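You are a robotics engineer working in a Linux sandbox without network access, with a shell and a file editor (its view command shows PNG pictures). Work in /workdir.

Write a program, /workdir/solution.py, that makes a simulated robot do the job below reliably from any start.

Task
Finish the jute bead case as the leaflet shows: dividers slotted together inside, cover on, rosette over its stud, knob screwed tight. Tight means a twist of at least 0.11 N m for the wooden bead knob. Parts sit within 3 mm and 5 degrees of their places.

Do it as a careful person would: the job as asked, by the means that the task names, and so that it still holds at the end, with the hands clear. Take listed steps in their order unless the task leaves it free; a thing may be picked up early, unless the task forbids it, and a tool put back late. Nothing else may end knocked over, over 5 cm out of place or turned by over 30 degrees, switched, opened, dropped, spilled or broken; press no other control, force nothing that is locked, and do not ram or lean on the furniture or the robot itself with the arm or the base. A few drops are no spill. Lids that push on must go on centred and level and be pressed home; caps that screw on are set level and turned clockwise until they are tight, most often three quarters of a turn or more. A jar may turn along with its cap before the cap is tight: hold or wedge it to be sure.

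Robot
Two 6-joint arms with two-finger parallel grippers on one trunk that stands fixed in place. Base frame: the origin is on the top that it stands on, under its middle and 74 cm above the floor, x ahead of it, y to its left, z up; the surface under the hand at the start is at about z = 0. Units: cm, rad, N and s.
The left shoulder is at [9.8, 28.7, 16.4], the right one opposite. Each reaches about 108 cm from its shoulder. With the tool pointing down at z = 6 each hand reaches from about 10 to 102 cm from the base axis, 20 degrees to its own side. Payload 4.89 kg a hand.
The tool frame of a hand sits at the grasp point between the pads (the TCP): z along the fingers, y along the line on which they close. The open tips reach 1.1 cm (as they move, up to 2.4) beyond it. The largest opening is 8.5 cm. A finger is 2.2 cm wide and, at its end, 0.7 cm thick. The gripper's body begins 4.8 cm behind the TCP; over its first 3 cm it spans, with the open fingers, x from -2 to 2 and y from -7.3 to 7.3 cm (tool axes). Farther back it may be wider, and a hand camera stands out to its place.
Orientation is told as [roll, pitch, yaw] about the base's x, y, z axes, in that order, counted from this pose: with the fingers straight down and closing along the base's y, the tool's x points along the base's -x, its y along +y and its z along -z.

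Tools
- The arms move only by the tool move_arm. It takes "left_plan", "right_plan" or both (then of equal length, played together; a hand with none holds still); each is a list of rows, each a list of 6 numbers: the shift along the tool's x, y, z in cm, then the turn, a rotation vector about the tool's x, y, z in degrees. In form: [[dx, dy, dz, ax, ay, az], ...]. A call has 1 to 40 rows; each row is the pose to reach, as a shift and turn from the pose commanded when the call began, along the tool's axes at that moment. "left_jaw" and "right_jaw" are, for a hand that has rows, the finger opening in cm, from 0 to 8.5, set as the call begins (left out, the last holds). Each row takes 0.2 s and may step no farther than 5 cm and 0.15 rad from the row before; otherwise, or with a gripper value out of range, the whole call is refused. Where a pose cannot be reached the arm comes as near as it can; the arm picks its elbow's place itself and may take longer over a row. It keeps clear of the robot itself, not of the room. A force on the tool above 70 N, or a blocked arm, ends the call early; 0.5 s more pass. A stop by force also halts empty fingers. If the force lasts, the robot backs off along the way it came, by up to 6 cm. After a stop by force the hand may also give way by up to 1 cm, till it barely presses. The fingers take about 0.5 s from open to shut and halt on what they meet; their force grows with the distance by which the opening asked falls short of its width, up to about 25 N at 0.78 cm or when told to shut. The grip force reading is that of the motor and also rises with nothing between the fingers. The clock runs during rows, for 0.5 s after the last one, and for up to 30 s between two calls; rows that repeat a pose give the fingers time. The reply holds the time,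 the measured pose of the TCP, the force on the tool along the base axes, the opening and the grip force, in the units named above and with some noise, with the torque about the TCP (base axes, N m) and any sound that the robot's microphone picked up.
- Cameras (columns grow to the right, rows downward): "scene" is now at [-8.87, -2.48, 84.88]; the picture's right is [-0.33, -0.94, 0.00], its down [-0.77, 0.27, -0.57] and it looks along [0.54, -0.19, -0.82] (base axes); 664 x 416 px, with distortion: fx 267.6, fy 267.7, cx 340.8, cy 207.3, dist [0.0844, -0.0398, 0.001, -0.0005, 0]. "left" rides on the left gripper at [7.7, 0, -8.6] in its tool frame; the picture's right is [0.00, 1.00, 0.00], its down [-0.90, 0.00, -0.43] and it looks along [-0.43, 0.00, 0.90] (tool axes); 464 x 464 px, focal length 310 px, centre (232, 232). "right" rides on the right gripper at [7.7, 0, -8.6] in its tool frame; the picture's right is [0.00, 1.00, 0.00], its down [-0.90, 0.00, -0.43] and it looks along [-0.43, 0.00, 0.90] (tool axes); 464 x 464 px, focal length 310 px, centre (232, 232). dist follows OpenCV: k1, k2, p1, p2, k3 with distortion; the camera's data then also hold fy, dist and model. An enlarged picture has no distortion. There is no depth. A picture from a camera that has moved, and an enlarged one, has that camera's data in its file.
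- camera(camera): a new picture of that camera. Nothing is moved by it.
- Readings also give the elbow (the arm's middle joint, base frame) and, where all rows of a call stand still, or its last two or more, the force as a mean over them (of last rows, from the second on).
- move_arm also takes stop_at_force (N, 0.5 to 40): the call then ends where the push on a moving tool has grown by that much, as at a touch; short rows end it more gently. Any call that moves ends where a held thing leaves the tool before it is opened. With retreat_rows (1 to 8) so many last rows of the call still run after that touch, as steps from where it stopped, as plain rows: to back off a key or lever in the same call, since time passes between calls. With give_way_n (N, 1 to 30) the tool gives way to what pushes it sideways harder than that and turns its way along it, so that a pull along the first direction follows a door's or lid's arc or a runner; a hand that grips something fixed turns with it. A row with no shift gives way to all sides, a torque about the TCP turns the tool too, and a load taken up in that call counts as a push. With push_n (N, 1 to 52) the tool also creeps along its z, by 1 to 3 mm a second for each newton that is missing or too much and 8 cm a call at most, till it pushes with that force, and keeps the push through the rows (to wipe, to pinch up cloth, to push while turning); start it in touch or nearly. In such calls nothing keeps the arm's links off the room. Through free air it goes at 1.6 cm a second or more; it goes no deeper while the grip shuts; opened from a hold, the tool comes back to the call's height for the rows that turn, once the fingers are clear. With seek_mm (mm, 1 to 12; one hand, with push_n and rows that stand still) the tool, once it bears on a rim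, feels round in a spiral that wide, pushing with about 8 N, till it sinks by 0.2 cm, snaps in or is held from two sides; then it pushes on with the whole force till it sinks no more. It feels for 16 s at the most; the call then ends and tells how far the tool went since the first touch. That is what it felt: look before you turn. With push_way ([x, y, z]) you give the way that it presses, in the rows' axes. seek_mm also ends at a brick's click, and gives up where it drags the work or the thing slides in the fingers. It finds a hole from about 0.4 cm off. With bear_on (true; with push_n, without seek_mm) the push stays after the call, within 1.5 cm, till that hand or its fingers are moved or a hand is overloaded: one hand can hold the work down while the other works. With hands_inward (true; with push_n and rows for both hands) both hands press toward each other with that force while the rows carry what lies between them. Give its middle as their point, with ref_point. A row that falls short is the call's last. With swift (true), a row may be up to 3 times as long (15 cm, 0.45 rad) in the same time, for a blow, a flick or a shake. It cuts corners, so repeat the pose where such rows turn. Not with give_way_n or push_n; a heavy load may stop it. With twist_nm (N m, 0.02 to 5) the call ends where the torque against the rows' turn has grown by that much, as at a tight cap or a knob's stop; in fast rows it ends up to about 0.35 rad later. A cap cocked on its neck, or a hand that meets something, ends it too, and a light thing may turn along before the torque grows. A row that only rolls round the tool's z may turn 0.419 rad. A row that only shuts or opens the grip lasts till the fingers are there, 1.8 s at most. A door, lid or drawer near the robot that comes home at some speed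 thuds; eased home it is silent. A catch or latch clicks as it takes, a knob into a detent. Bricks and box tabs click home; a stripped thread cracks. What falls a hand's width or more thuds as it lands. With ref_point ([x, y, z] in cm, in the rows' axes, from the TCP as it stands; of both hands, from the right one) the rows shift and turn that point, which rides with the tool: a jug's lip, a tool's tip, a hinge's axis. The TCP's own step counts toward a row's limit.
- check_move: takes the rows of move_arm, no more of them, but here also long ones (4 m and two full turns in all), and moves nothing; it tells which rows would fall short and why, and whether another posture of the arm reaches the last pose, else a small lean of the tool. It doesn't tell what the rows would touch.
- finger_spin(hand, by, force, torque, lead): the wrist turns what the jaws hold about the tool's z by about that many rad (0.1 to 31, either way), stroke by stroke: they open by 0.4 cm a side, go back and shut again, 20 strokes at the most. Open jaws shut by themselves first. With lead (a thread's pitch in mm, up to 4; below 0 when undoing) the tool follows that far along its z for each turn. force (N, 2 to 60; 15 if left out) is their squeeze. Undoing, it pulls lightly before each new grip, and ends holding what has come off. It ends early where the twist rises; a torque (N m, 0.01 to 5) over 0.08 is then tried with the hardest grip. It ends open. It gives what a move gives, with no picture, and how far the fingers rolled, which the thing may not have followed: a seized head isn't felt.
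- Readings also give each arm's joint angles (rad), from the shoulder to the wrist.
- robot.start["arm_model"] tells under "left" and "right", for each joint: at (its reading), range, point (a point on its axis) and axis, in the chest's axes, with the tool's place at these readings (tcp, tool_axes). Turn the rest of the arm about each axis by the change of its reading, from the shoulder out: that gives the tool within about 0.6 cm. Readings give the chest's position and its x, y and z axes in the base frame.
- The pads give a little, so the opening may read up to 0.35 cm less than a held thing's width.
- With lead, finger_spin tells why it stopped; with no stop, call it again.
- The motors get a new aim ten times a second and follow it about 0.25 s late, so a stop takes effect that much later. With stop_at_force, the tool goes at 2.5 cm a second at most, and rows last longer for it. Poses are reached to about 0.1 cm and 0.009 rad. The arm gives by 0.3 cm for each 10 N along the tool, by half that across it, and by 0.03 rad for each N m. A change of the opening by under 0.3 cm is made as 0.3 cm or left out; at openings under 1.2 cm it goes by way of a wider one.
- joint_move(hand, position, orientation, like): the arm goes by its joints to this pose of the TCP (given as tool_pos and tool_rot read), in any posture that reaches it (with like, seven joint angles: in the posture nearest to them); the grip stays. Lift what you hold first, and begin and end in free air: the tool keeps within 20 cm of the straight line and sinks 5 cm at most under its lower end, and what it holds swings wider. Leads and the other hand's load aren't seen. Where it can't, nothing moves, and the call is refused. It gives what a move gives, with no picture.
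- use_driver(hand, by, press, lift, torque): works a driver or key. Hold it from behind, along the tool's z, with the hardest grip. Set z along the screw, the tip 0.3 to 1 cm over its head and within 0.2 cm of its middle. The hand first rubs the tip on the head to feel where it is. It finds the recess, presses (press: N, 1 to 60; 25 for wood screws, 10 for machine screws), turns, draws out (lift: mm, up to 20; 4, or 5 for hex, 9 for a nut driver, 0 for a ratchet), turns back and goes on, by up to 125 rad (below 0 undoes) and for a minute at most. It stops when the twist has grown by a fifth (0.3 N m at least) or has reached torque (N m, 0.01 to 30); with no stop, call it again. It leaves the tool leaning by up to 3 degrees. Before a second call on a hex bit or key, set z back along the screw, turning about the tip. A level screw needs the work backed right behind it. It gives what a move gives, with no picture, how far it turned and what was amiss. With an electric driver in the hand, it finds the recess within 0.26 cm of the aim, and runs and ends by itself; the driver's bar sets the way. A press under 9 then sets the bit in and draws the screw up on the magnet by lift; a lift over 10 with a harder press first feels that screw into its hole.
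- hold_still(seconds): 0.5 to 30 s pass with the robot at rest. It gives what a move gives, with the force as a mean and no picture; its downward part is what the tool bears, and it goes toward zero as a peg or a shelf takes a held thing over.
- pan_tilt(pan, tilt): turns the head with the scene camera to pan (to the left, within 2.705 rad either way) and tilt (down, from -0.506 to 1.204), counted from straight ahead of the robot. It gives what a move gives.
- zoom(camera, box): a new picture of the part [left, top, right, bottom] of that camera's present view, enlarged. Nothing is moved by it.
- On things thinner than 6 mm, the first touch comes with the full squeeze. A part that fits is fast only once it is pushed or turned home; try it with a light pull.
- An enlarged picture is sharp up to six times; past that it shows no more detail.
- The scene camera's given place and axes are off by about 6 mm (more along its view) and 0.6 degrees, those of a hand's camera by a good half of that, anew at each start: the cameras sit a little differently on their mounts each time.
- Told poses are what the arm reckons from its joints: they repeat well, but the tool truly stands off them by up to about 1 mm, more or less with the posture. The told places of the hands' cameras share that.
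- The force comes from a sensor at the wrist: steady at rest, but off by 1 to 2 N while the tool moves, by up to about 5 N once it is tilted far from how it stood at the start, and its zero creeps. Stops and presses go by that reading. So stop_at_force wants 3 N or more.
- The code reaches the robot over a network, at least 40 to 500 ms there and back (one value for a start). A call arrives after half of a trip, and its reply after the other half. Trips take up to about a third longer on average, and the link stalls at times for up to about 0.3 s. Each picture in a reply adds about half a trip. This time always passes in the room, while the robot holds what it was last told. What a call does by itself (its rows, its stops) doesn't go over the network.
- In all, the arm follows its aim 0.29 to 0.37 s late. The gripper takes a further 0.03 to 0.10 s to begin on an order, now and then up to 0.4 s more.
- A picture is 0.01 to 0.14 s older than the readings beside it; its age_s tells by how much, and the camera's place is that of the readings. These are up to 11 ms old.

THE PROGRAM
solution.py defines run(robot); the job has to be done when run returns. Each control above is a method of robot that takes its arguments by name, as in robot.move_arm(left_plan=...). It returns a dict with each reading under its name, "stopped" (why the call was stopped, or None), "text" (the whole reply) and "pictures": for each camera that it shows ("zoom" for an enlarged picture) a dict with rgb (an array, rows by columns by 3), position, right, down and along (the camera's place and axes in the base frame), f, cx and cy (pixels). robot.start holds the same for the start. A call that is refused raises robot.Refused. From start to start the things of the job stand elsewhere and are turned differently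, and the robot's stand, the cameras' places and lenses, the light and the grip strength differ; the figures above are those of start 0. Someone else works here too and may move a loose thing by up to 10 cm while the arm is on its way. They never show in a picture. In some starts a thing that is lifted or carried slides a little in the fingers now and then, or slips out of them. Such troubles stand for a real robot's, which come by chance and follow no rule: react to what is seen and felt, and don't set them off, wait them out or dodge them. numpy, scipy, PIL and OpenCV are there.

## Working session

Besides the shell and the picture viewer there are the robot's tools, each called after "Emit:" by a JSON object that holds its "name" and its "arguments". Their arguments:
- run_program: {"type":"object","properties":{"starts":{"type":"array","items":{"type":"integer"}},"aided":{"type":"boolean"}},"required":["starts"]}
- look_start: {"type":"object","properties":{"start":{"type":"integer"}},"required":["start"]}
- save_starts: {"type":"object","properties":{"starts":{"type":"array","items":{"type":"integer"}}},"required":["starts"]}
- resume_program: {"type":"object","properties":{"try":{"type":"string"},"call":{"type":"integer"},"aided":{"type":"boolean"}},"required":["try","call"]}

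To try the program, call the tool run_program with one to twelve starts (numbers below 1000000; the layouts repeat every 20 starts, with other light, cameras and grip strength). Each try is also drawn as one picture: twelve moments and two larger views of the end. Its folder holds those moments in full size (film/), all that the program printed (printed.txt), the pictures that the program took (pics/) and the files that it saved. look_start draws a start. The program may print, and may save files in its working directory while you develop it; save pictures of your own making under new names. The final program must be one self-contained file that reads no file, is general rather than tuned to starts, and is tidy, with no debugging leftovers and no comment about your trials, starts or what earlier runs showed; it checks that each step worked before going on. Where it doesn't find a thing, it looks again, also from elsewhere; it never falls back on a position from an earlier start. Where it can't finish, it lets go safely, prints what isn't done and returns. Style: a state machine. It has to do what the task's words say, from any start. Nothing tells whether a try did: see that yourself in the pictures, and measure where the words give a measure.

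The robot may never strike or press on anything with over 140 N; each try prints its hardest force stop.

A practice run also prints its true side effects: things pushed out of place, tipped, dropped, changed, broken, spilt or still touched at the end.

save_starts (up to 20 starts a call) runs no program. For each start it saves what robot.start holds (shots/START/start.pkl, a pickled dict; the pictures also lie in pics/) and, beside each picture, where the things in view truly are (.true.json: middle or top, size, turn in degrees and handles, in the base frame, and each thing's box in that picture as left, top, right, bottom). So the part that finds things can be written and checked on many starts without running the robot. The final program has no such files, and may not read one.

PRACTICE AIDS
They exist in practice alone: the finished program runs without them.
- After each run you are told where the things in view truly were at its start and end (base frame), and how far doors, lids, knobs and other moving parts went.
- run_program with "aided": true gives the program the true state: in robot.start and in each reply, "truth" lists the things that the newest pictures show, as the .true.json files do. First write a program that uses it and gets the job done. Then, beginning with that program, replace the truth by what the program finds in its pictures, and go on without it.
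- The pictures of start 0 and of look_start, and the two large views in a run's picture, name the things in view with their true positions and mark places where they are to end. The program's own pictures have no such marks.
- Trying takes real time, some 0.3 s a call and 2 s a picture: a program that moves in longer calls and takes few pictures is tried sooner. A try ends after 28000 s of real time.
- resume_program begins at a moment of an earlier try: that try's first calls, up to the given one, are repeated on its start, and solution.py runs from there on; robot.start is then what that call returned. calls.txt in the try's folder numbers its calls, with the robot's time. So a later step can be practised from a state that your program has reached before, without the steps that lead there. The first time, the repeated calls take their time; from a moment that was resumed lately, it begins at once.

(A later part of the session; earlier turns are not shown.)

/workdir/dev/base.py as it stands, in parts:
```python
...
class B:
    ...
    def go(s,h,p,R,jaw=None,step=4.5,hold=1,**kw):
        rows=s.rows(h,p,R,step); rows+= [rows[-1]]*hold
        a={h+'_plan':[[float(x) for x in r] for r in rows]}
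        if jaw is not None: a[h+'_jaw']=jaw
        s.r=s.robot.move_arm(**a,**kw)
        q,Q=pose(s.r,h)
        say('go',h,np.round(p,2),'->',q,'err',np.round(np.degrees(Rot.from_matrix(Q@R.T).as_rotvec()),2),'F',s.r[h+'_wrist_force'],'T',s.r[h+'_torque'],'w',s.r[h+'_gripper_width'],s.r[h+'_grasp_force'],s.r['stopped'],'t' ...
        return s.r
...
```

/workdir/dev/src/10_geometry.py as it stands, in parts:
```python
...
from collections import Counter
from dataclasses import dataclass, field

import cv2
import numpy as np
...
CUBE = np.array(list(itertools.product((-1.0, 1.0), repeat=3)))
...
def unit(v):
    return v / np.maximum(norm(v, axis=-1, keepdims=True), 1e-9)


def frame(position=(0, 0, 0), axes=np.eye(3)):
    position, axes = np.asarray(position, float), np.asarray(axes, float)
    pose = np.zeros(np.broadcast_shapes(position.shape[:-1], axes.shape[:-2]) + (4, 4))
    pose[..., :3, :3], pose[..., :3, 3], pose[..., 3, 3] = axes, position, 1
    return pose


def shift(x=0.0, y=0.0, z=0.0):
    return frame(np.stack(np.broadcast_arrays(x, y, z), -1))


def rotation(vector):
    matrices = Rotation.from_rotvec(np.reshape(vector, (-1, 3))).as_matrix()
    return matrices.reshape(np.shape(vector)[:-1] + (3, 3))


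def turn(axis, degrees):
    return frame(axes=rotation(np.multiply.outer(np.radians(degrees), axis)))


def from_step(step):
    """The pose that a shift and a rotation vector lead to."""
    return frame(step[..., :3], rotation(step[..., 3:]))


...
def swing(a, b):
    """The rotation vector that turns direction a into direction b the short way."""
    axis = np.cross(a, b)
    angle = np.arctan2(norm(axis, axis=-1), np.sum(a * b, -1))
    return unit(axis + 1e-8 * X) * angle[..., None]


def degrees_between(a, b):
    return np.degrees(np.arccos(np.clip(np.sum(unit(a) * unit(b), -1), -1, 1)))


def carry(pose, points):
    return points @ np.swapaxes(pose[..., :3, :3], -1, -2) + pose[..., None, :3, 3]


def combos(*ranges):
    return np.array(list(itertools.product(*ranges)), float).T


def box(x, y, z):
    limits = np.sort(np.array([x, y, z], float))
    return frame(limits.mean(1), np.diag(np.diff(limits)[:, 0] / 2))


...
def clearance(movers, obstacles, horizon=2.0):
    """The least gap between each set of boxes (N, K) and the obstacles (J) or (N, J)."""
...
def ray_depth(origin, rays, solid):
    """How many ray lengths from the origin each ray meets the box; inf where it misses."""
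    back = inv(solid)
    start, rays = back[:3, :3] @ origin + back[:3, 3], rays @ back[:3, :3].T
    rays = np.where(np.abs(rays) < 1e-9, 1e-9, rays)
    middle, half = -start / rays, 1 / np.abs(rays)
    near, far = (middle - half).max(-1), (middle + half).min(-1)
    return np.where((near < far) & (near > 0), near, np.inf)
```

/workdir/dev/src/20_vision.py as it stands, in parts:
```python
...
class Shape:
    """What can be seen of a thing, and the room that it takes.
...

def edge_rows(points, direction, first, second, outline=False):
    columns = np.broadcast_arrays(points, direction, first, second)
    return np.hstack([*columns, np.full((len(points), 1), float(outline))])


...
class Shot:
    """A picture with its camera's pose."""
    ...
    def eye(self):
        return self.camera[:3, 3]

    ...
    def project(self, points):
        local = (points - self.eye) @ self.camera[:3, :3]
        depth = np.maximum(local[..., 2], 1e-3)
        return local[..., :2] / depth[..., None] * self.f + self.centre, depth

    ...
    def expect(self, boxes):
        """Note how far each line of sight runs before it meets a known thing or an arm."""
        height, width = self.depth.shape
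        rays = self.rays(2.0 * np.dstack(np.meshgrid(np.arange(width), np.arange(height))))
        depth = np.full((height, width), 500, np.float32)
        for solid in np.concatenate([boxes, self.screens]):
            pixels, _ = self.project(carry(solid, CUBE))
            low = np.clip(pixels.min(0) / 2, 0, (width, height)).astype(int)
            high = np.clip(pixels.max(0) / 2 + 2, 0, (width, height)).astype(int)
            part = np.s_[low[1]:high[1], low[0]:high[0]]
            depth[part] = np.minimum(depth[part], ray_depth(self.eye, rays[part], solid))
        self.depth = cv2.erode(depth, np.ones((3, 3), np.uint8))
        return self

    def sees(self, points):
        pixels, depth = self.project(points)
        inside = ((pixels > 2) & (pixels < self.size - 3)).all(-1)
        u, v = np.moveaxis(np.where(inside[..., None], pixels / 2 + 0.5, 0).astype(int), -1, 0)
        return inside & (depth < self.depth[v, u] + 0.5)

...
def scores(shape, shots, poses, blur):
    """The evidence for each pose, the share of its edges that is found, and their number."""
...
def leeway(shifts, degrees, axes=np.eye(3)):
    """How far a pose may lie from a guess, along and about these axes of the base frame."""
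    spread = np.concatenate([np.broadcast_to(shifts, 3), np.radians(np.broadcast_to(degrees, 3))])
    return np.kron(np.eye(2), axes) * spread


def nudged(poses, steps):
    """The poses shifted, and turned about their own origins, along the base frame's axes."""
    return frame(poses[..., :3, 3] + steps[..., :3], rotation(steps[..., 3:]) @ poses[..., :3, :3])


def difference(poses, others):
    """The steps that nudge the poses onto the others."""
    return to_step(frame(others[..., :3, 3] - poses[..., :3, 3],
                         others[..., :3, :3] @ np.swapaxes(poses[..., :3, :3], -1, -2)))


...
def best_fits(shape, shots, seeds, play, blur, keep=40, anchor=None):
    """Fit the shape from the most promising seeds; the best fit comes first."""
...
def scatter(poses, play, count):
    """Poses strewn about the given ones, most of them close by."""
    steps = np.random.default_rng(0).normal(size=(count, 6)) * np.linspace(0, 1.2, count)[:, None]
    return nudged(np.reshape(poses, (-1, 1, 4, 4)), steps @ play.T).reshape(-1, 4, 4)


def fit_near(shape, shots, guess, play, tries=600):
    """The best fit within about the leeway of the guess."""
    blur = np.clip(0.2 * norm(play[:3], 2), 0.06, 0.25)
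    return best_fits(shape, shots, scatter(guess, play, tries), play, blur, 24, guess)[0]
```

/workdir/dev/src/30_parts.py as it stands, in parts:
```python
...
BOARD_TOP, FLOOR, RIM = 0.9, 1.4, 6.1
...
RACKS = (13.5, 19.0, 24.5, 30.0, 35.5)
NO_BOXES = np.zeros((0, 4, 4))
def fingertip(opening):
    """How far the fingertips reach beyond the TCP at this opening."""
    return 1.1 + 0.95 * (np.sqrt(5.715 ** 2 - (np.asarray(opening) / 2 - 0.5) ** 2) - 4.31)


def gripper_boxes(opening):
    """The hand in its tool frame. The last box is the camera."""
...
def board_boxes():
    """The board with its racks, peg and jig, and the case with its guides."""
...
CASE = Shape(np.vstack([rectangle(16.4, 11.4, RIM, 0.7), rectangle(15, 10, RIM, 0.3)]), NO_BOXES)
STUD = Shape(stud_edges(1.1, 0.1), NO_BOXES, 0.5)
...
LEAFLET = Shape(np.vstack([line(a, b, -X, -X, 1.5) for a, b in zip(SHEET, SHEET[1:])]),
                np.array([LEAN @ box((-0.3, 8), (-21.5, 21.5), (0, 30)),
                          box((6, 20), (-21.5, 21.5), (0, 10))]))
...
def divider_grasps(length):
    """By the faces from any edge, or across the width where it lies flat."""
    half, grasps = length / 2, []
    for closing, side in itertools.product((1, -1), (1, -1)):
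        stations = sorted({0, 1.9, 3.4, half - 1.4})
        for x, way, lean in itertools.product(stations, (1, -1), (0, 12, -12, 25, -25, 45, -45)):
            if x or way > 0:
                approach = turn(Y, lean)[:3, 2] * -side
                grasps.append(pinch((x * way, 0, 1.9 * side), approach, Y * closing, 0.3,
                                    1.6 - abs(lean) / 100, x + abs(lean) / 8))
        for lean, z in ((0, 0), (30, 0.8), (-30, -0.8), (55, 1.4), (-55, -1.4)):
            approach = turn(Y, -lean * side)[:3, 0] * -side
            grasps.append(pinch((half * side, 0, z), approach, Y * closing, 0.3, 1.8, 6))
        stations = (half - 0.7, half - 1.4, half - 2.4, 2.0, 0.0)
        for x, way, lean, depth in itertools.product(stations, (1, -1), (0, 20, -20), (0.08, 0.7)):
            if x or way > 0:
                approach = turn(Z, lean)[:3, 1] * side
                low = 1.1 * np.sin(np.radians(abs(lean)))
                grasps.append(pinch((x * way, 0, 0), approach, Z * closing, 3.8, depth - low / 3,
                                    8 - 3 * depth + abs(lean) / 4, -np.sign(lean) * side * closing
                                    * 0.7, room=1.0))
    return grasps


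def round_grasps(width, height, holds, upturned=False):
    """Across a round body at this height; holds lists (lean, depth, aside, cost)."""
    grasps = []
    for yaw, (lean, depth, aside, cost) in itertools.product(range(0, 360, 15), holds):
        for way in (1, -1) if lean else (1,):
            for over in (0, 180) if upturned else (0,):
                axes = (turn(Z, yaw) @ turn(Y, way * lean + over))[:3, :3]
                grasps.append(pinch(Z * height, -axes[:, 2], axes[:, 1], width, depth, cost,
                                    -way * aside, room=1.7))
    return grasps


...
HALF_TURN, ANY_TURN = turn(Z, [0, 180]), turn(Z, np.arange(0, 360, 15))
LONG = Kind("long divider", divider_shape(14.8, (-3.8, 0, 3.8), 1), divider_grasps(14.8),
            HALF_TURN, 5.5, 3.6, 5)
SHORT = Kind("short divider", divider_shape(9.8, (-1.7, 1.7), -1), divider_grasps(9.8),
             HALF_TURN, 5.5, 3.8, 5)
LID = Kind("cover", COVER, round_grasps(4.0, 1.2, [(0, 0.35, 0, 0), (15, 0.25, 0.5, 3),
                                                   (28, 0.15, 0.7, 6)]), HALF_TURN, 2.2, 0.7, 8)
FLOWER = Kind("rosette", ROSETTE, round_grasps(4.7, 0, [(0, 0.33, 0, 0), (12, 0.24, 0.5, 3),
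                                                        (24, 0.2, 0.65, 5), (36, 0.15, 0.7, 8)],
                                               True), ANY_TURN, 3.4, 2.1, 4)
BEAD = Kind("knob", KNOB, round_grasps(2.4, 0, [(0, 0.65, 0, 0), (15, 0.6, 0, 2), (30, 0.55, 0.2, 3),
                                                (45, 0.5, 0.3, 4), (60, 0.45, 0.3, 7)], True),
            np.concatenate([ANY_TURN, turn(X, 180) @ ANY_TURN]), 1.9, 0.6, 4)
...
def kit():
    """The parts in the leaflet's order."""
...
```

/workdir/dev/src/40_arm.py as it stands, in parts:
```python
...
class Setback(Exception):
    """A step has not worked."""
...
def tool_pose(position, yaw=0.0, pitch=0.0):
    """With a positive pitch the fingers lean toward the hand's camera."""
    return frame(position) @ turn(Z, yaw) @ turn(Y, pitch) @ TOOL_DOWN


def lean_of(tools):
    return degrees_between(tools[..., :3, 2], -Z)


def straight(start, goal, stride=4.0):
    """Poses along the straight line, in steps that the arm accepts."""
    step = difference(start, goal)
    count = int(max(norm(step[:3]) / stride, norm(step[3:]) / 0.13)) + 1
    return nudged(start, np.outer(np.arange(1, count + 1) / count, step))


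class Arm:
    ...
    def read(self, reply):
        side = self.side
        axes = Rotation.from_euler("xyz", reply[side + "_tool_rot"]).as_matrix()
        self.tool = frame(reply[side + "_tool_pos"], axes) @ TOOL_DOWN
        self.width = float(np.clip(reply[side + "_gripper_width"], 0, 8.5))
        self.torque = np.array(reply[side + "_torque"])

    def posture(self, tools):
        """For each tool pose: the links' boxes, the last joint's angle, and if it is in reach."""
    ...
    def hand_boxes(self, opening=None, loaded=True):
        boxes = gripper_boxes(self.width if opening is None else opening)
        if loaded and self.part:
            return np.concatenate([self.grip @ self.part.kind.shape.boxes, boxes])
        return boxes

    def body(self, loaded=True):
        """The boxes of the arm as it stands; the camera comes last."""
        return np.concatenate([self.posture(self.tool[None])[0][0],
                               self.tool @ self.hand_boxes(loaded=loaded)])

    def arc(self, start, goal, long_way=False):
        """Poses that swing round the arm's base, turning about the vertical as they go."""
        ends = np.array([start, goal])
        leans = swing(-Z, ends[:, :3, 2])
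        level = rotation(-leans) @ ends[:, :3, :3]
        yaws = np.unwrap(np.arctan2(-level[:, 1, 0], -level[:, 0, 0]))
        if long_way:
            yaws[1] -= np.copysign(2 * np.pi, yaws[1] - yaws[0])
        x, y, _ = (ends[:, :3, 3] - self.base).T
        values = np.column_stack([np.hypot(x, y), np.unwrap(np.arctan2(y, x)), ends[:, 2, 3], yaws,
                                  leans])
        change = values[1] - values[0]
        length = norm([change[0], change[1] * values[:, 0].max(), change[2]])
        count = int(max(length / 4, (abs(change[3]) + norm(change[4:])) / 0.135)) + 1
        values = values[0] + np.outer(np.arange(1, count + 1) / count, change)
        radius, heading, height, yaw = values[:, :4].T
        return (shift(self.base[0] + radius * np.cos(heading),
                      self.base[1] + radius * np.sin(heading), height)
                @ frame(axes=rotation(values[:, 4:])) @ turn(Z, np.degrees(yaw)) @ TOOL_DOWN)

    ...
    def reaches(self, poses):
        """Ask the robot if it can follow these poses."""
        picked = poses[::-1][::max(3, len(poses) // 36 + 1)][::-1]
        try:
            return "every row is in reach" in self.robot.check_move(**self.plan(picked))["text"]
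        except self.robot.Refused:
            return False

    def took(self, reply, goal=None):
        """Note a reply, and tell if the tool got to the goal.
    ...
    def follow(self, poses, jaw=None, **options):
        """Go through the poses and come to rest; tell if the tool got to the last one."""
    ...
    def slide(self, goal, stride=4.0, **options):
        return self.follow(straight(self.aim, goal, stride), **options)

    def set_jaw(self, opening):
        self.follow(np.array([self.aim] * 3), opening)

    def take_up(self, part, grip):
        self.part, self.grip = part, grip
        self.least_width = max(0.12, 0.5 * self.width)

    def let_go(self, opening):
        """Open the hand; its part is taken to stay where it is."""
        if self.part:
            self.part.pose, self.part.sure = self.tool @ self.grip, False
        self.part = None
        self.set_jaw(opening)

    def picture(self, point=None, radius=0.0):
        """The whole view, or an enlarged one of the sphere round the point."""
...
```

```bash
cd /workdir/dev/src && python3 - <<'E'
def sub(f,a,b,n=1):
    s=open(f).read(); assert s.count(a)>=1,(f,a); open(f,'w').write(s.replace(a,b))
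sub('30_parts.py','-way * aside','way * aside')
sub('30_parts.py','''8 - 3 * depth + abs(lean) / 4, -np.sign(lean) * side * closing
                                    * 0.7, room=1.0))''','''8 - 3 * depth + abs(lean) / 4, 0.7 * np.sign(lean) * closing,
                                    room=1.0))''')
sub('10_geometry.py','start, rays = back[:3, :3] @ origin + back[:3, 3], rays @ back[:3, :3].T','start, rays = origin @ back[:3, :3].T + back[:3, 3], rays @ back[:3, :3].T')
sub('20_vision.py','''            pixels, _ = self.project(carry(solid, CUBE))
''','''            pixels, ahead = self.project(carry(solid, CUBE))
            if ahead.max() < 0.5:
                continue
            if ahead.min() < 0.5:
                pixels = np.array([(0, 0), self.size])
''')
sub('40_arm.py','''        count = int(max(length / 4, (abs(change[3]) + norm(change[4:])) / 0.135)) + 1
''','''        count = 3 * (int(max(length / 4, (abs(change[3]) + norm(change[4:])) / 0.135)) + 1)
''')
sub('40_arm.py','"""Poses that swing round the arm\'s base, turning about the vertical as they go."""','"""Poses that swing round the arm\'s base, three to each step that the arm accepts."""')
E
cat > 50_cell.py <<'E'

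# --------------------------------------------------------- both arms among the known things

BOARD = board_boxes()
TABLE = box((-20, 70), (-85, 85), (-6, 0))
WALL = box((70, 90), (-100, 100), (-6, 100))
MAST = box((-12, 7), (-7, 7), (0, 100))
UNSEEN_BOARD = box((10, 70), (-85, 85), (0, 8))
UNSEEN_LEAFLET = np.array([box((42, 70), (-45, 45), (0, 14)), box((48, 70), (-45, 45), (0, 27))])
LOW_THINGS = 6.8  # nothing on the board is higher, until the cover is on
MARGIN = 0.5


def lowest(boxes):
    return (boxes[..., 2, 3] - np.abs(boxes[..., 2, :3]).sum(-1)).min(-1)


class Cell:
    def __init__(self, robot):
        self.arms = [Arm(robot, "left"), Arm(robot, "right")]
        self.board = self.leaflet = None
        self.parts = kit()

    def other(self, arm):
        return self.arms[arm is self.arms[0]]

    def nearest_first(self, point):
        return sorted(self.arms, key=lambda arm: norm(arm.base[:2] - point[:2]))

    def place_of(self, part):
        return (part.on.pose if part.on else self.board) @ part.place

    def things(self, without=()):
        """The boxes of all that is known to lie or stand on the table."""
        boxes = [TABLE[None]]
        if self.board is not None:
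            boxes.append(self.board @ BOARD)
        if self.leaflet is not None:
            boxes.append(self.leaflet @ LEAFLET.boxes)
        return np.concatenate(boxes + [part.pose @ part.kind.shape.boxes for part in self.parts
                                       if part.pose is not None and part not in without])

    def gaps(self, arm, tools, hand=None, without=(), alone=False):
        """How much room the arm has at each tool pose; -inf where the pose is out of reach."""
        links, _, able = arm.posture(tools)
        gaps = np.full(len(tools), -np.inf)
        if not able.any():
            return gaps
        links, hand = links[able], tools[able, None] @ (arm.hand_boxes() if hand is None else hand)
        room = [self.things(without), [WALL, MAST]]
        room += [[UNSEEN_BOARD]] if self.board is None else []
        room += [UNSEEN_LEAFLET] if self.leaflet is None else []
        stands = [shift(*each.base[:2]) @ box((-7, 7), (-7, 7), (0, 23)) for each in self.arms]
        found = [clearance(hand, np.concatenate(room + [stands])),
                 clearance(links[:, 1:], np.concatenate(room)), clearance(hand, links[:, :1]) + 2]
        if not alone:
            both = np.concatenate([links, hand], 1)
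            found.append(clearance(both, self.other(arm).body(), 4) - 1)
        gaps[able] = np.min(found, 0)
        return gaps

    def route(self, arm, goal, hand):
        """A clear way to the goal: up as far as needed, across and down. None if there is none."""
        ends = np.array([arm.aim, goal])
        near = norm(ends[1, :2, 3] - ends[0, :2, 3]) < 4
        tight = min(self.gaps(arm, ends, hand).min() - 0.1, MARGIN)
        bottoms = lowest(ends[:, None] @ hand)
        heights = np.maximum(bottoms.min(), [0] * int(near) + [LOW_THINGS, 11.5, 17, 24, 31])
        for height, long_way in itertools.product(np.unique(heights), (False, True)):
            up, over = shift(z=np.maximum(height - bottoms, 0)) @ ends
            rise, fall = straight(ends[0], up), straight(over, goal)
            across = arm.arc(up, over, long_way)
            poses = np.concatenate([rise, across, fall])
            if np.abs(np.diff(arm.posture(poses)[1])).max() > 1:
                continue
            if (self.gaps(arm, across, hand).min() > (tight if near else MARGIN)
                    and self.gaps(arm, np.concatenate([rise, fall]), hand).min() > tight):
                return np.concatenate([rise, rise[-1:], across[2::3], fall[:1] * 0 + over, fall])
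        return None

    def travel(self, arm, goals, opening=None, onward=lambda goal: []):
        """Go to the first of the goals to which there is a way, and tell which one that was.

        onward gives further poses that have to be in reach from a goal.
        """
        hand = arm.hand_boxes() if opening is None else np.concatenate(
            [arm.hand_boxes(opening), arm.hand_boxes()])
        for first_park in (None, self.other(arm), arm):
            if first_park and not self.park(first_park):
                continue
            for index, goal in enumerate(goals):
                poses = self.route(arm, goal, hand)
                if poses is not None and arm.reaches(np.array([*poses, *onward(goal)])):
                    if not arm.follow(poses, opening):
                        raise Setback(f"the {arm.side} arm was stopped on its way")
                    return index
        return None

    def home(self, arm):
        return tool_pose((36, 0.85 * arm.base[1], 33))

    def park(self, arm):
        """Draw the arm back to its own side; tell if it has moved."""
        if norm(difference(arm.tool, self.home(arm))) < 1:
            return False
        poses = self.route(arm, self.home(arm), arm.hand_boxes())
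        return poses is not None and arm.follow(poses)

    def shoot(self, arm, point=None, radius=0.0, without=()):
        screens = np.concatenate([arm.body(False)[:-1], self.other(arm).body(False)])
        return Shot(arm.picture(point, radius), arm.mount, screens).expect(self.things(without))

    def viewpoints(self, arm, point, distance):
        """Tool poses that have the point in view; the present one is the first if it does."""
        yaw, pitch, u, v = combos(range(-165, 181, 15), range(-45, 46, 15), (-0.3, 0, 0.3),
                                  (-0.35, -0.1))
        tools = tool_pose((0, 0, 0), yaw, pitch)
        cameras = tools @ arm.lens
        rays = unit(np.einsum("nij,nj->ni", cameras[:, :3, :3], np.stack([u, v, u * 0 + 1], 1)))
        tools[:, :3, 3] = point - distance * rays - cameras[:, :3, 3]
        x, y, z = carry(inv(arm.aim @ arm.lens), np.array([point]))[0]
        if 0.8 < z / distance < 1.2 and abs(x) < 0.4 * z and -0.45 * z < y < 0.03 * z:
            tools = np.concatenate([[arm.aim], tools])
        return tools

    def look(self, arm, points, radius, distance, unlike=(), apart=30, without=(), cost=None):
        """Take a picture of the points along a clear line of sight that differs from those of
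        the other shots. None if the arm finds no such place."""
        middle = np.mean(points, 0)
        tools = self.viewpoints(arm, middle, distance)
        eyes = (tools @ arm.lens)[:, :3, 3]
        rays = unit(middle - eyes)
        step = difference(arm.aim, tools)
        costs = norm(step[:, :3], axis=1) / 12 + norm(step[:, 3:], axis=1) + lean_of(tools) / 50
        costs += np.maximum(degrees_between(rays, -Z) - 55, 0) / 2 + (cost(rays) if cost else 0)
        for shot in unlike:
            costs += np.maximum(apart - degrees_between(rays, middle - shot.eye), 0) / 2
        hidden = np.zeros((len(eyes), len(points)), bool)
        for solid in np.concatenate([self.things(without), self.other(arm).body(False)]):
            hidden |= ray_depth(eyes[:, None], points - eyes[:, None], solid) < 0.97
        order = np.argsort(costs + 12 * hidden.mean(1))
        for batch in np.array_split(order, 8):
            goals = tools[batch[self.gaps(arm, tools[batch]) > 1.5]]
            if not len(goals):
                continue
            if np.allclose(goals[0], arm.aim) or self.travel(arm, goals[:24:4]) is not None:
                return self.shoot(arm, middle, radius, without)
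        return None

E
sed -i 's/fall\[:1\] \* 0 + over/[over]/' 50_cell.py
cat > 60_search.py <<'E'

# --------------------------------------------------------------------- looking for things

def level_poses(xs, ys, z, yaws):
    x, y, yaw = combos(xs, ys, yaws)
    return shift(x, y, z) @ turn(Z, yaw)


def best_level(shape, shots, seeds, blur):
    """The best fit of a thing that stands level, from a grid of seeds."""
    outline = Shape(shape.edges[::max(1, len(shape.edges) // 60)], NO_BOXES, shape.shading)
    rough = scores(outline, shots, seeds, blur)[0]
    play = leeway((2 * blur, 2 * blur, 0.05), (0.1, 0.1, 4))
    return best_fits(shape, shots, seeds[np.argsort(-rough)[:400]], play, blur)


def calibrate(shots, board):
    """The camera's true place on its mount, and the board's pose, from views of the case."""
    mount = np.eye(4)
    for play in (leeway(0.8, (1, 1, 2)), leeway(0.1, 0.3)):
        for shot in shots:
            shot.camera = shot.told @ mount
        fits = [(shot, fit_near(CASE, [shot], board, play)) for shot in shots]
        views = [(shot.told, inv(shot.camera) @ fit.pose, np.linalg.cholesky(fit.information).T)
                 for shot, fit in fits if fit.support > 0.45 and fit.count > 50]
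        if len(views) < 3:
            raise Setback("the case was not seen well enough to calibrate a camera")
        guess = frame((*board[:2, 3], 0), board[:3, :3])
        spread = np.array([0.5] * 3 + [0.008] * 3 + [2, 2, 0.03, 0.001, 0.001, 0.1])

        def misfit(x):
            mount, board = from_step(x[:6]), nudged(guess, x[6:])
            return np.concatenate([root @ difference(told @ mount @ seen, board)
                                   for told, seen, root in views] + [x / spread])

        x = least_squares(misfit, np.zeros(12)).x
        mount, board = from_step(x[:6]), nudged(guess, x[6:])
    return mount, board


def red_spots(shot, radius, count=3):
    """Where lines of sight to red things of this radius meet the surface behind them."""
    height, width = shot.depth.shape
    redness = cv2.GaussianBlur(shot.colours[..., 1], (0, 0), 2)
    u, v = 2 * np.float32(np.meshgrid(np.arange(width), np.arange(height)))
    size = np.float32(radius * shot.f / shot.depth)

    def around(scale):
        return np.sort([cv2.remap(redness, u + size * float(scale * np.cos(a)),
                                  v + size * float(scale * np.sin(a)), cv2.INTER_LINEAR,
                                  borderMode=cv2.BORDER_REPLICATE)
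                        for a in np.arange(10) * np.pi / 5], 0)

    contrast = cv2.GaussianBlur(around(0.6)[2:].mean(0) - around(1.6)[-3], (0, 0), 1.5)
    points = shot.eye + shot.rays(np.dstack([u, v])) * shot.depth[..., None]
    contrast[(points[..., 2] > 11) | (shot.depth > 100)] = 0
    spots = []
    for _ in range(count):
        at = np.unravel_index(contrast.argmax(), contrast.shape)
        if contrast[at] > 0.06:
            spots.append((contrast[at], points[at]))
        contrast[np.hypot(u - u[at], v - v[at]) < 2 * size[at]] = 0
    return spots


def round_poses(shots, radius):
    """Poses of a red round part at the spots in the shots, with its axis any way."""
    rng, seeds = np.random.default_rng(0), [NO_BOXES]
    for shot in shots:
        for _, point in red_spots(shot, radius, 2):
            back = unit(shot.eye - point)
            centres = (point + np.outer(rng.uniform(0.2, 2.0, 900) / max(back[2], 0.5), back)
                       + rng.normal(size=(900, 3)) * 0.12 * radius)
            axes = unit(rng.normal(size=(900, 3)) * (1, 1, radius ** 2 / 1.4))
            seeds.append(frame(centres, rotation(swing(Z, axes))))
    return np.concatenate(seeds)

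E
cat > 70_job.py <<'E'

# ---------------------------------------------------------------------- the state machine

STANDOFF = 5.0  # from where a grasp is checked and approached
SEEN = 0.4  # the share of a part's edges that has to be found
SETBACKS_PER_PART = 8


class Job:
    """Each state is a method that returns the next state."""

    def __init__(self, robot):
        self.robot, self.cell = robot, Cell(robot)
        self.part = self.arm = self.goal = None
        self.overviews, self.tries = [], Counter()

    def run(self):
        state = self.survey
        while state:
            try:
                state = state()
            except (Setback, self.robot.Refused) as trouble:
                state = self.after(trouble)

    def after(self, trouble):
        """The state in which to go on after a setback."""
        print(f"Setback: {trouble}")
        tries = self.part.tries if self.part else self.tries
        tries["setbacks"] += 1
        if tries["setbacks"] > SETBACKS_PER_PART:
            return self.give_up
        if not self.part:
            return self.survey
        if isinstance(trouble, Dropped):
            return self.note_drop
        return self.hover if self.holder else self.find

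    @property
    def holder(self):
        return next((arm for arm in self.cell.arms if arm.part), None)

    # ---- getting to know the table

    def overview(self, arm, x, y, pitch):
        """A picture from high up, or None if the arm can't get there."""
        goals = tool_pose((x, y, 36), np.array([0, 30, -30]), pitch)
        if self.cell.travel(arm, goals[self.cell.gaps(arm, goals, alone=True) > 1]) is None:
            return None
        return self.cell.shoot(arm)

    def survey(self):
        """Find the case and the leaflet from above."""
        cell, attempt = self.cell, self.tries["setbacks"]
        cell.board = cell.leaflet = None
        for arm in cell.arms:
            arm.slide(shift(z=max(37 - arm.aim[2, 3], 0)) @ arm.aim, jaw=8.5)
        x, y = 36 + 5 * (-1) ** attempt * (attempt > 0), 19 + 4 * (attempt % 3)
        shots = [self.overview(arm, x, np.copysign(y, arm.base[1]), 5) for arm in cell.arms]
        if None in shots:
            raise Setback("an arm found no way to a place over the table")
        grid = level_poses(np.arange(18, 46), np.arange(-20, 21), 0, range(0, 180, 6))
        case = max((best_level(CASE, [shot], grid, 0.45)[0] for shot in shots),
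                   key=lambda fit: fit.score)
        grid = level_poses(np.arange(36, 62, 1.2), np.arange(-36, 37, 1.2), 0, range(-24, 25, 3))
        leaflet = best_level(LEAFLET, shots, grid, 0.6)[0]
        if case.support < SEEN:
            raise Setback("the case was not found")
        racked = [sum(scores(part.kind.shape, shots, pose[None], 0.4)[0][0]
                      for part, pose in zip(cell.parts, self.racked(board)))
                  for board in case.pose @ HALF_TURN]
        cell.board = case.pose @ HALF_TURN[np.argmax(racked)]
        cell.leaflet = leaflet.pose if leaflet.support > 0.25 else None
        self.overviews = list(zip(cell.arms, shots))
        return self.calibrate

    @staticmethod
    def racked(board):
        return board @ shift(np.array(RACKS), 0, BOARD_TOP + 1.9) @ turn(Z, 90)

    def calibrate(self):
        """Look at the case's rim from several sides with each hand's camera."""
        cell, boards = self.cell, []
        middle = cell.board[:3, 3] + Z * RIM
        for arm in cell.arms[::-1]:
            cell.park(cell.other(arm))
            inward, shots = -np.sign(arm.base[1]), []
            for yaw, pitch, distance in ((90, -5, 24), (0, 10, 20), (-90, 15, 22), (-20, -15, 26)):
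                tools = tool_pose((0, 0, 0), inward * yaw + np.array([0, 20, -20]), pitch)
                cameras = tools @ arm.lens
                rays = cameras[:, :3, :3] @ unit(np.array([0, -0.15, 1]))
                tools[:, :3, 3] = middle - distance * rays - cameras[:, :3, 3]
                if cell.travel(arm, tools[cell.gaps(arm, tools) > 1.5]) is not None:
                    shots.append(cell.shoot(arm).expect(NO_BOXES))
            arm.mount, board = calibrate(shots, cell.board)
            boards.append(board)
        cell.board = nudged(boards[0], difference(*boards) / 2)
        return self.take_stock

    def take_stock(self):
        """Note roughly where every part lies, so that the hands keep clear of it."""
        cell = self.cell
        for arm, shot in self.overviews:
            shot.camera = shot.told @ arm.mount
        shots = [shot.expect(cell.things()) for _, shot in self.overviews]
        for part, pose in zip(cell.parts, self.racked(cell.board)):
            part.pose = pose
        for part in cell.parts[len(RACKS):]:
            fit = self.spot(part, shots)
            part.pose = fit and fit.pose
        return self.next_part

    # ---- finding a part

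    def spot(self, part, shots, guess=None):
        """The best pose for the part in these shots that no known thing is in the way of."""
        shape, seeds = part.kind.shape, [NO_BOXES]
        if guess is not None:
            seeds.append(scatter(guess, leeway(0.4, 4), 600))
        if part.kind in (FLOWER, BEAD):
            seeds.append(round_poses(shots, norm(shape.boxes[0, :3, 0])))
        elif part.kind is LID and guess is None:
            grid = level_poses(np.arange(15, 52), np.arange(-55, 56), BOARD_TOP + 0.7,
                               range(0, 180, 6))
            grid = grid[np.any([shot.sees(grid[:, :3, 3] + Z) for shot in shots], 0)]
            seeds.append([fit.pose for fit in best_level(shape, shots, grid, 0.45)])
        seeds = np.concatenate(seeds)
        if not len(seeds):
            return None
        rough = best_fits(shape, shots, seeds, leeway(0.6, 15), 0.25)
        seeds = scatter([fit.pose for fit in rough[:8]], leeway(0.2, 5), 100)
        fits = rough[:8] + best_fits(shape, shots, seeds, leeway(0.4, 10), 0.1, 24)
        poses = np.array([fit.pose for fit in fits])
        core = shape.boxes[0] @ np.diag([0.75, 0.75, 0.75, 1])
        free = clearance(poses[:, None] @ core, self.cell.things([part])) > -0.25
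        return max(itertools.compress(fits, free), key=lambda fit: fit.score, default=None)

    def examine(self, part, guess):
        """Look closely at where the part is thought to be; tell if it is there."""
        shape = part.kind.shape
        points = carry(guess, shape.edges[::len(shape.edges) // 10, :3])
        for arm in self.cell.nearest_first(guess[:3, 3]):
            shots = []
            for _ in range(2):
                shot = self.cell.look(arm, points, shape.radius + 2.5, 17 + 0.6 * shape.radius,
                                      shots, without=[part])
                shots += [shot] if shot else []
            if len(shots) == 2:
                fit = self.spot(part, shots, guess)
                if fit and fit.support > SEEN:
                    part.pose, part.sure = fit.pose, True
                    return True
                break
        return False

    def find(self):
        part = self.part
        if part.pose is not None and self.examine(part, part.pose):
            return self.grasp
        return self.search

    def search(self):
        """Look over the table from above, and closely at whatever may be the part."""
        cell, part = self.cell, self.part
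        for x, y in ((30, -25), (30, 25), (32, 0), (32, -45), (32, 45)):
            arm = cell.nearest_first(np.array([x, y]))[0]
            shots = [self.overview(arm, x, y + d, 20) for d in (-7, 7)]
            shots = [shot.expect(cell.things([part])) for shot in shots if shot]
            fit = self.spot(part, shots) if shots else None
            if fit and self.examine(part, fit.pose):
                return self.grasp
        part.pose = None
        raise Setback(f"the {part.kind.name} was not found")

    # ---- taking a part

    def next_part(self):
        self.part = next((part for part in self.cell.parts if not part.done), None)
        return self.find if self.part else self.finish

    def placings(self, arm, grip, opening):
        """Tool poses that put the part in its place when held so, the easiest first."""
        cell, part = self.cell, self.part
        tools = cell.place_of(part) @ part.kind.symmetries @ inv(grip)
        tools = tools[lean_of(tools) < 65]
        hand = gripper_boxes(opening)
        for height in (0, part.kind.hover):
            tools = tools[cell.gaps(arm, shift(z=height) @ tools, hand, [part], True) > 0.1]
        costs = np.abs(arm.posture(tools)[1]) + norm(difference(arm.aim, tools)[:, 3:], axis=1) / 2
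        costs += degrees_between(tools[:, :3, 0], -X) / 200
        return tools[np.argsort(costs)]

    def grasp_choices(self, arm):
        """The grasps for which this arm has room, with their costs, the cheapest first."""
        cell, part = self.cell, self.part
        tools = part.pose @ np.array([grasp.tool for grasp in part.kind.grasps])
        costs = np.array([grasp.cost for grasp in part.kind.grasps]) + lean_of(tools) / 12
        costs += np.abs(arm.posture(tools)[1]) + degrees_between(tools[:, :3, 0], -X) / 200
        for index in np.argsort(costs):
            grasp, tool = part.kind.grasps[index], tools[index]
            if lean_of(tool) > 65:
                continue
            way = tool @ shift(z=-np.linspace(0, STANDOFF, 5))
            gap = min(cell.gaps(arm, way, gripper_boxes(grasp.opening), [part], True).min(),
                      cell.gaps(arm, way[:1], gripper_boxes(grasp.width), [part], True)[0])
            if gap > 0:
                yield costs[index], grasp

    def grasp(self):
        """Go to the best grasp, make sure that the part is still there, and take it."""
        cell, part = self.cell, self.part
        for arm in cell.nearest_first(part.pose[:3, 3]):
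            choices = (grasp for _, grasp in self.grasp_choices(arm)
                       if len(self.placings(arm, inv(grasp.tool), grasp.opening)))
            grasps = list(itertools.islice(choices, 40))
            if not grasps:
                continue
            goals = [part.pose @ grasp.tool @ shift(z=-STANDOFF) for grasp in grasps]
            index = cell.travel(arm, goals, grasps[0].opening,
                                lambda goal: [goal @ shift(z=STANDOFF)])
            if index is not None:
                self.arm, self.held = arm, grasps[index]
                return self.close
        raise Setback(f"no hand can get at the {part.kind.name}")

    def close(self):
        cell, part, arm, grasp = self.cell, self.part, self.arm, self.held
        shape = part.kind.shape
        shot = cell.shoot(arm, part.pose[:3, 3], shape.radius + 1, [part])
        fit = fit_near(shape, [shot], part.pose, leeway((0.2, 0.2, 0.04), (0.7, 0.7, 1.5)))
        part.sure = False
        if fit.support < 0.8 * SEEN:
            raise Setback(f"the {part.kind.name} is no longer where it was seen")
        part.pose = fit.pose
        goal = part.pose @ grasp.tool
        arm.slide(goal @ shift(z=-3), jaw=grasp.opening)
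        arm.slide(goal, 0.4, stop_at_force=5)
        short = (inv(arm.tool) @ goal)[2, 3]
        if short > 0.4:
            arm.slide(arm.aim @ shift(z=-STANDOFF))
            raise Setback(f"the fingers met something on their way to the {part.kind.name}")
        arm.set_jaw(0)
        if not 0.6 * grasp.width < arm.width < grasp.width + 0.4:
            arm.set_jaw(grasp.opening)
            arm.slide(arm.aim @ shift(z=-STANDOFF))
            raise Setback(f"the fingers did not close on the {part.kind.name}")
        grip = inv(arm.tool) @ part.pose
        middle = (inv(grasp.tool) @ inv(grip))[1, 3]
        arm.take_up(part, shift(y=middle) @ grip)
        part.pose = None
        rise = max(LOW_THINGS - lowest(arm.tool @ arm.hand_boxes()), part.kind.entry + 1)
        arm.slide(shift(z=rise) @ arm.aim, 1.5)
        return self.hover

    def note_drop(self):
        arm = self.holder
        arm.let_go(3.0)
        self.part.pose = None
        arm.slide(shift(z=4) @ arm.aim)
        return self.search

    # ---- putting it in its place

    def hover(self):
        """Carry the part to just over its place."""
        cell, part, arm = self.cell, self.part, self.holder
        tools = self.placings(arm, arm.grip, self.held.opening)
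        aside = part.kind.shape.radius if part.on else 0
        goals = [shift(*(-aside * unit(tool[:2, 0])), part.kind.hover) @ tool for tool in tools]
        index = cell.travel(arm, goals[:8])
        if index is None:
            raise Setback(f"the {part.kind.name} can't be put in place as it is held")
        return self.align

    def measure(self):
        """See from both hands how the part is held; gives its place as the holding hand sees it."""
        cell, part, arm = self.cell, self.part, self.holder
        shape, held = part.kind.shape, arm.tool @ arm.grip
        seat, base = (STUD, part.on.pose) if part.on else (CASE, cell.board)
        points = np.vstack([carry(pose, each.edges[::len(each.edges) // 8, :3])
                            for each, pose in ((shape, held), (seat, base))])
        middle = (points.min(0) + points.max(0)) / 2
        radius = norm(points - middle, axis=1).max() + 1
        own = SimpleNamespace(eye=(arm.tool @ arm.lens)[:3, 3])
        face = held[:3, 1] if part.kind in (LONG, SHORT) else None
        side = cell.look(cell.other(arm), points, radius, 26, [own], 55, [part.on],
                         None if face is None else lambda rays: 12 * np.maximum(0.5 - np.abs(rays @ face), 0))
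        arm.follow(arm.aim[None])
        shots = [cell.shoot(arm, middle, radius, [part.on])]
        covering = np.concatenate([held @ shape.boxes, cell.things([part.on])])
        fit = fit_near(seat, [shots[0].expect(covering)], base, leeway((0.15, 0.15, 0.03), (0.05, 0.05, 0.3)))
        base = fit.pose if fit.support > SEEN else base
        if side:
            fit = fit_near(seat, [side.expect(covering)], base, leeway(0.15, 0.1))
            if fit.support > SEEN:
                side.camera = base @ inv(fit.pose) @ side.camera
            shots.append(side)
        for shot in shots:
            shot.expect(cell.things())
        if part.kind is FLOWER:
            shape = squeezed(shape, arm.grip[1, :3], (arm.width + 0.1) / 4.8)
        flat = part.kind in (LONG, SHORT)
        play = leeway((0.5, 0.06, 0.5), (1, 8, 1) if flat else (4, 8, 6), arm.tool[:3, :3])
        fit = fit_near(shape, shots, arm.tool @ arm.grip, play, 1500)
        if fit.support < 0.8 * SEEN:
            raise Setback(f"the {part.kind.name} is not seen in the hand")
        arm.grip = inv(arm.tool) @ fit.pose
        return base @ part.place

    def align(self):
        """Measure the part in the hand, and work out the tool pose that seats it."""
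        part, arm = self.part, self.holder
        place = self.measure()
        held = arm.tool @ arm.grip
        places = place @ part.kind.symmetries
        place = places[norm(difference(held, places)[:, 3:], axis=1).argmin()]
        if part.on:
            place = frame(place[:3, 3], rotation(swing(held[:3, 2], place[:3, 2])) @ held[:3, :3])
        self.goal = place @ inv(arm.grip)
        return self.insert

    def insert(self):
        """Line the part up over its place and lower it until it bears."""
        part, arm, kind = self.part, self.holder, self.part.kind
        above = shift(z=kind.hover) @ self.goal
        if norm(difference(arm.aim, above)[3:]) > 0.04:
            arm.slide(shift(z=0.7) @ arm.aim)
        for _ in range(3):
            arm.slide(above, 1.5)
            if norm((arm.tool @ arm.grip - above @ arm.grip)[:2, 3]) < 0.06:
                break
        arm.slide(shift(z=-0.4) @ self.goal, 0.2 if part.on else 0.3, stop_at_force=kind.push)
        height = arm.tool[2, 3] - self.goal[2, 3]
        if height > 0.3:
            arm.slide(above, 1.0)
            raise Setback(f"the {kind.name} stuck {height:.1f} cm over its place")
        return self.release

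    def release(self):
        arm = self.arm = self.holder
        arm.let_go(self.held.opening)
        arm.slide(shift(z=2) @ arm.aim @ shift(z=-3), 2.0)
        return self.check

    def offset(self, part, place):
        """How far the part lies from this place, in cm and in degrees."""
        step = difference(part.pose, place @ part.kind.symmetries)
        if part.on:
            tilt = degrees_between(part.pose[:3, 2], (place @ part.kind.symmetries)[:, :3, 2]).min()
            return norm(step[0, :3]), tilt
        return norm(step[0, :3]), np.degrees(norm(step[:, 3:], axis=1).min())

    def check(self):
        """Look at the part that has been let go from both hands."""
        cell, part = self.cell, self.part
        shape = part.kind.shape
        shots = [cell.shoot(arm, part.pose[:3, 3], shape.radius + 1, [part]) for arm in cell.arms]
        fit = fit_near(shape, shots, part.pose, leeway(0.3, 3))
        if fit.support < 0.8 * SEEN:
            raise Setback(f"the {part.kind.name} is not seen in its place")
        part.pose = fit.pose
        distance, angle = self.offset(part, cell.place_of(part))
        print(f"{part.kind.name}: {distance:.2f} cm and {angle:.1f} degrees from its place")
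        if part.kind is BEAD:
            return self.screw
        if distance > 0.3 or angle > 4:
            raise Setback(f"the {part.kind.name} does not sit in its place")
        part.done = True
        return self.next_part

    def screw(self):
        """Take the knob from straight above and turn it until it is tight."""
        cell, part, arm = self.cell, self.part, self.arm
        cell.park(cell.other(arm))
        centre = (self.goal @ arm.grip)[:3, 3]
        tool = tool_pose(centre + Z * (fingertip(2.4) - 0.6))
        if cell.travel(arm, [shift(z=3) @ tool], 3.8) is None:
            raise Setback("the hand can't get over the knob")
        arm.slide(tool, 0.4, stop_at_force=5)
        for _ in range(6):
            reply = self.robot.finger_spin(hand=arm.side, by=25, force=15, torque=0.2, lead=1.0)
            arm.took(reply)
            print(reply["stopped"], arm.tool[:3, 3])
            if reply["stopped"]:
                break
        arm.slide(shift(z=5) @ arm.aim, jaw=4.5)
        part.done = True
        return self.next_part

    # ---- ending

    def finish(self):
        for arm in self.cell.arms:
            self.cell.park(arm)
        print("The bead case is finished.")

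    def give_up(self):
        left = ", ".join(part.kind.name for part in self.cell.parts if not part.done)
        print(f"Not done: {left}")


def run(robot):
    Job(robot).run()
E
python3 - <<'E'
def sub(f,a,b,n=1):
    s=open(f).read(); assert s.count(a)>=1,(f,a); open(f,'w').write(s.replace(a,b))
sub('10_geometry.py','from dataclasses import dataclass, field\n','from dataclasses import dataclass, field\nfrom types import SimpleNamespace\n')
sub('20_vision.py','def edge_rows(','''def squeezed(shape, direction, scale):
    """The shape as it is when pressed narrower along this direction."""
    squash = np.eye(3) + (scale - 1) * np.outer(direction, direction)
    edges = np.hstack([shape.edges[:, :3] @ squash, unit(shape.edges[:, 3:6] @ squash),
                       shape.edges[:, 6:]])
    return Shape(edges, shape.boxes, shape.shading)


def edge_rows(''')
E
cd /workdir; cat runs/012_start7/calls.txt | head -12; ls runs/012_start7/pics | head -6; grep -c check runs/007_start1/calls.txt
```

```text
1 1.8 s move_arm
2 4.2 s move_arm
3 6.4 s move_arm
4 6.8 s camera
5 10.3 s move_arm
6 10.6 s camera
7 16.3 s move_arm
8 16.5 s camera
9 20.0 s move_arm
10 21.8 s move_arm
11 22.0 s camera
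12 22.3 s zoom
000_left.json
000_left.png
000_right.json
000_right.png
000_scene.json
000_scene.png
648
```

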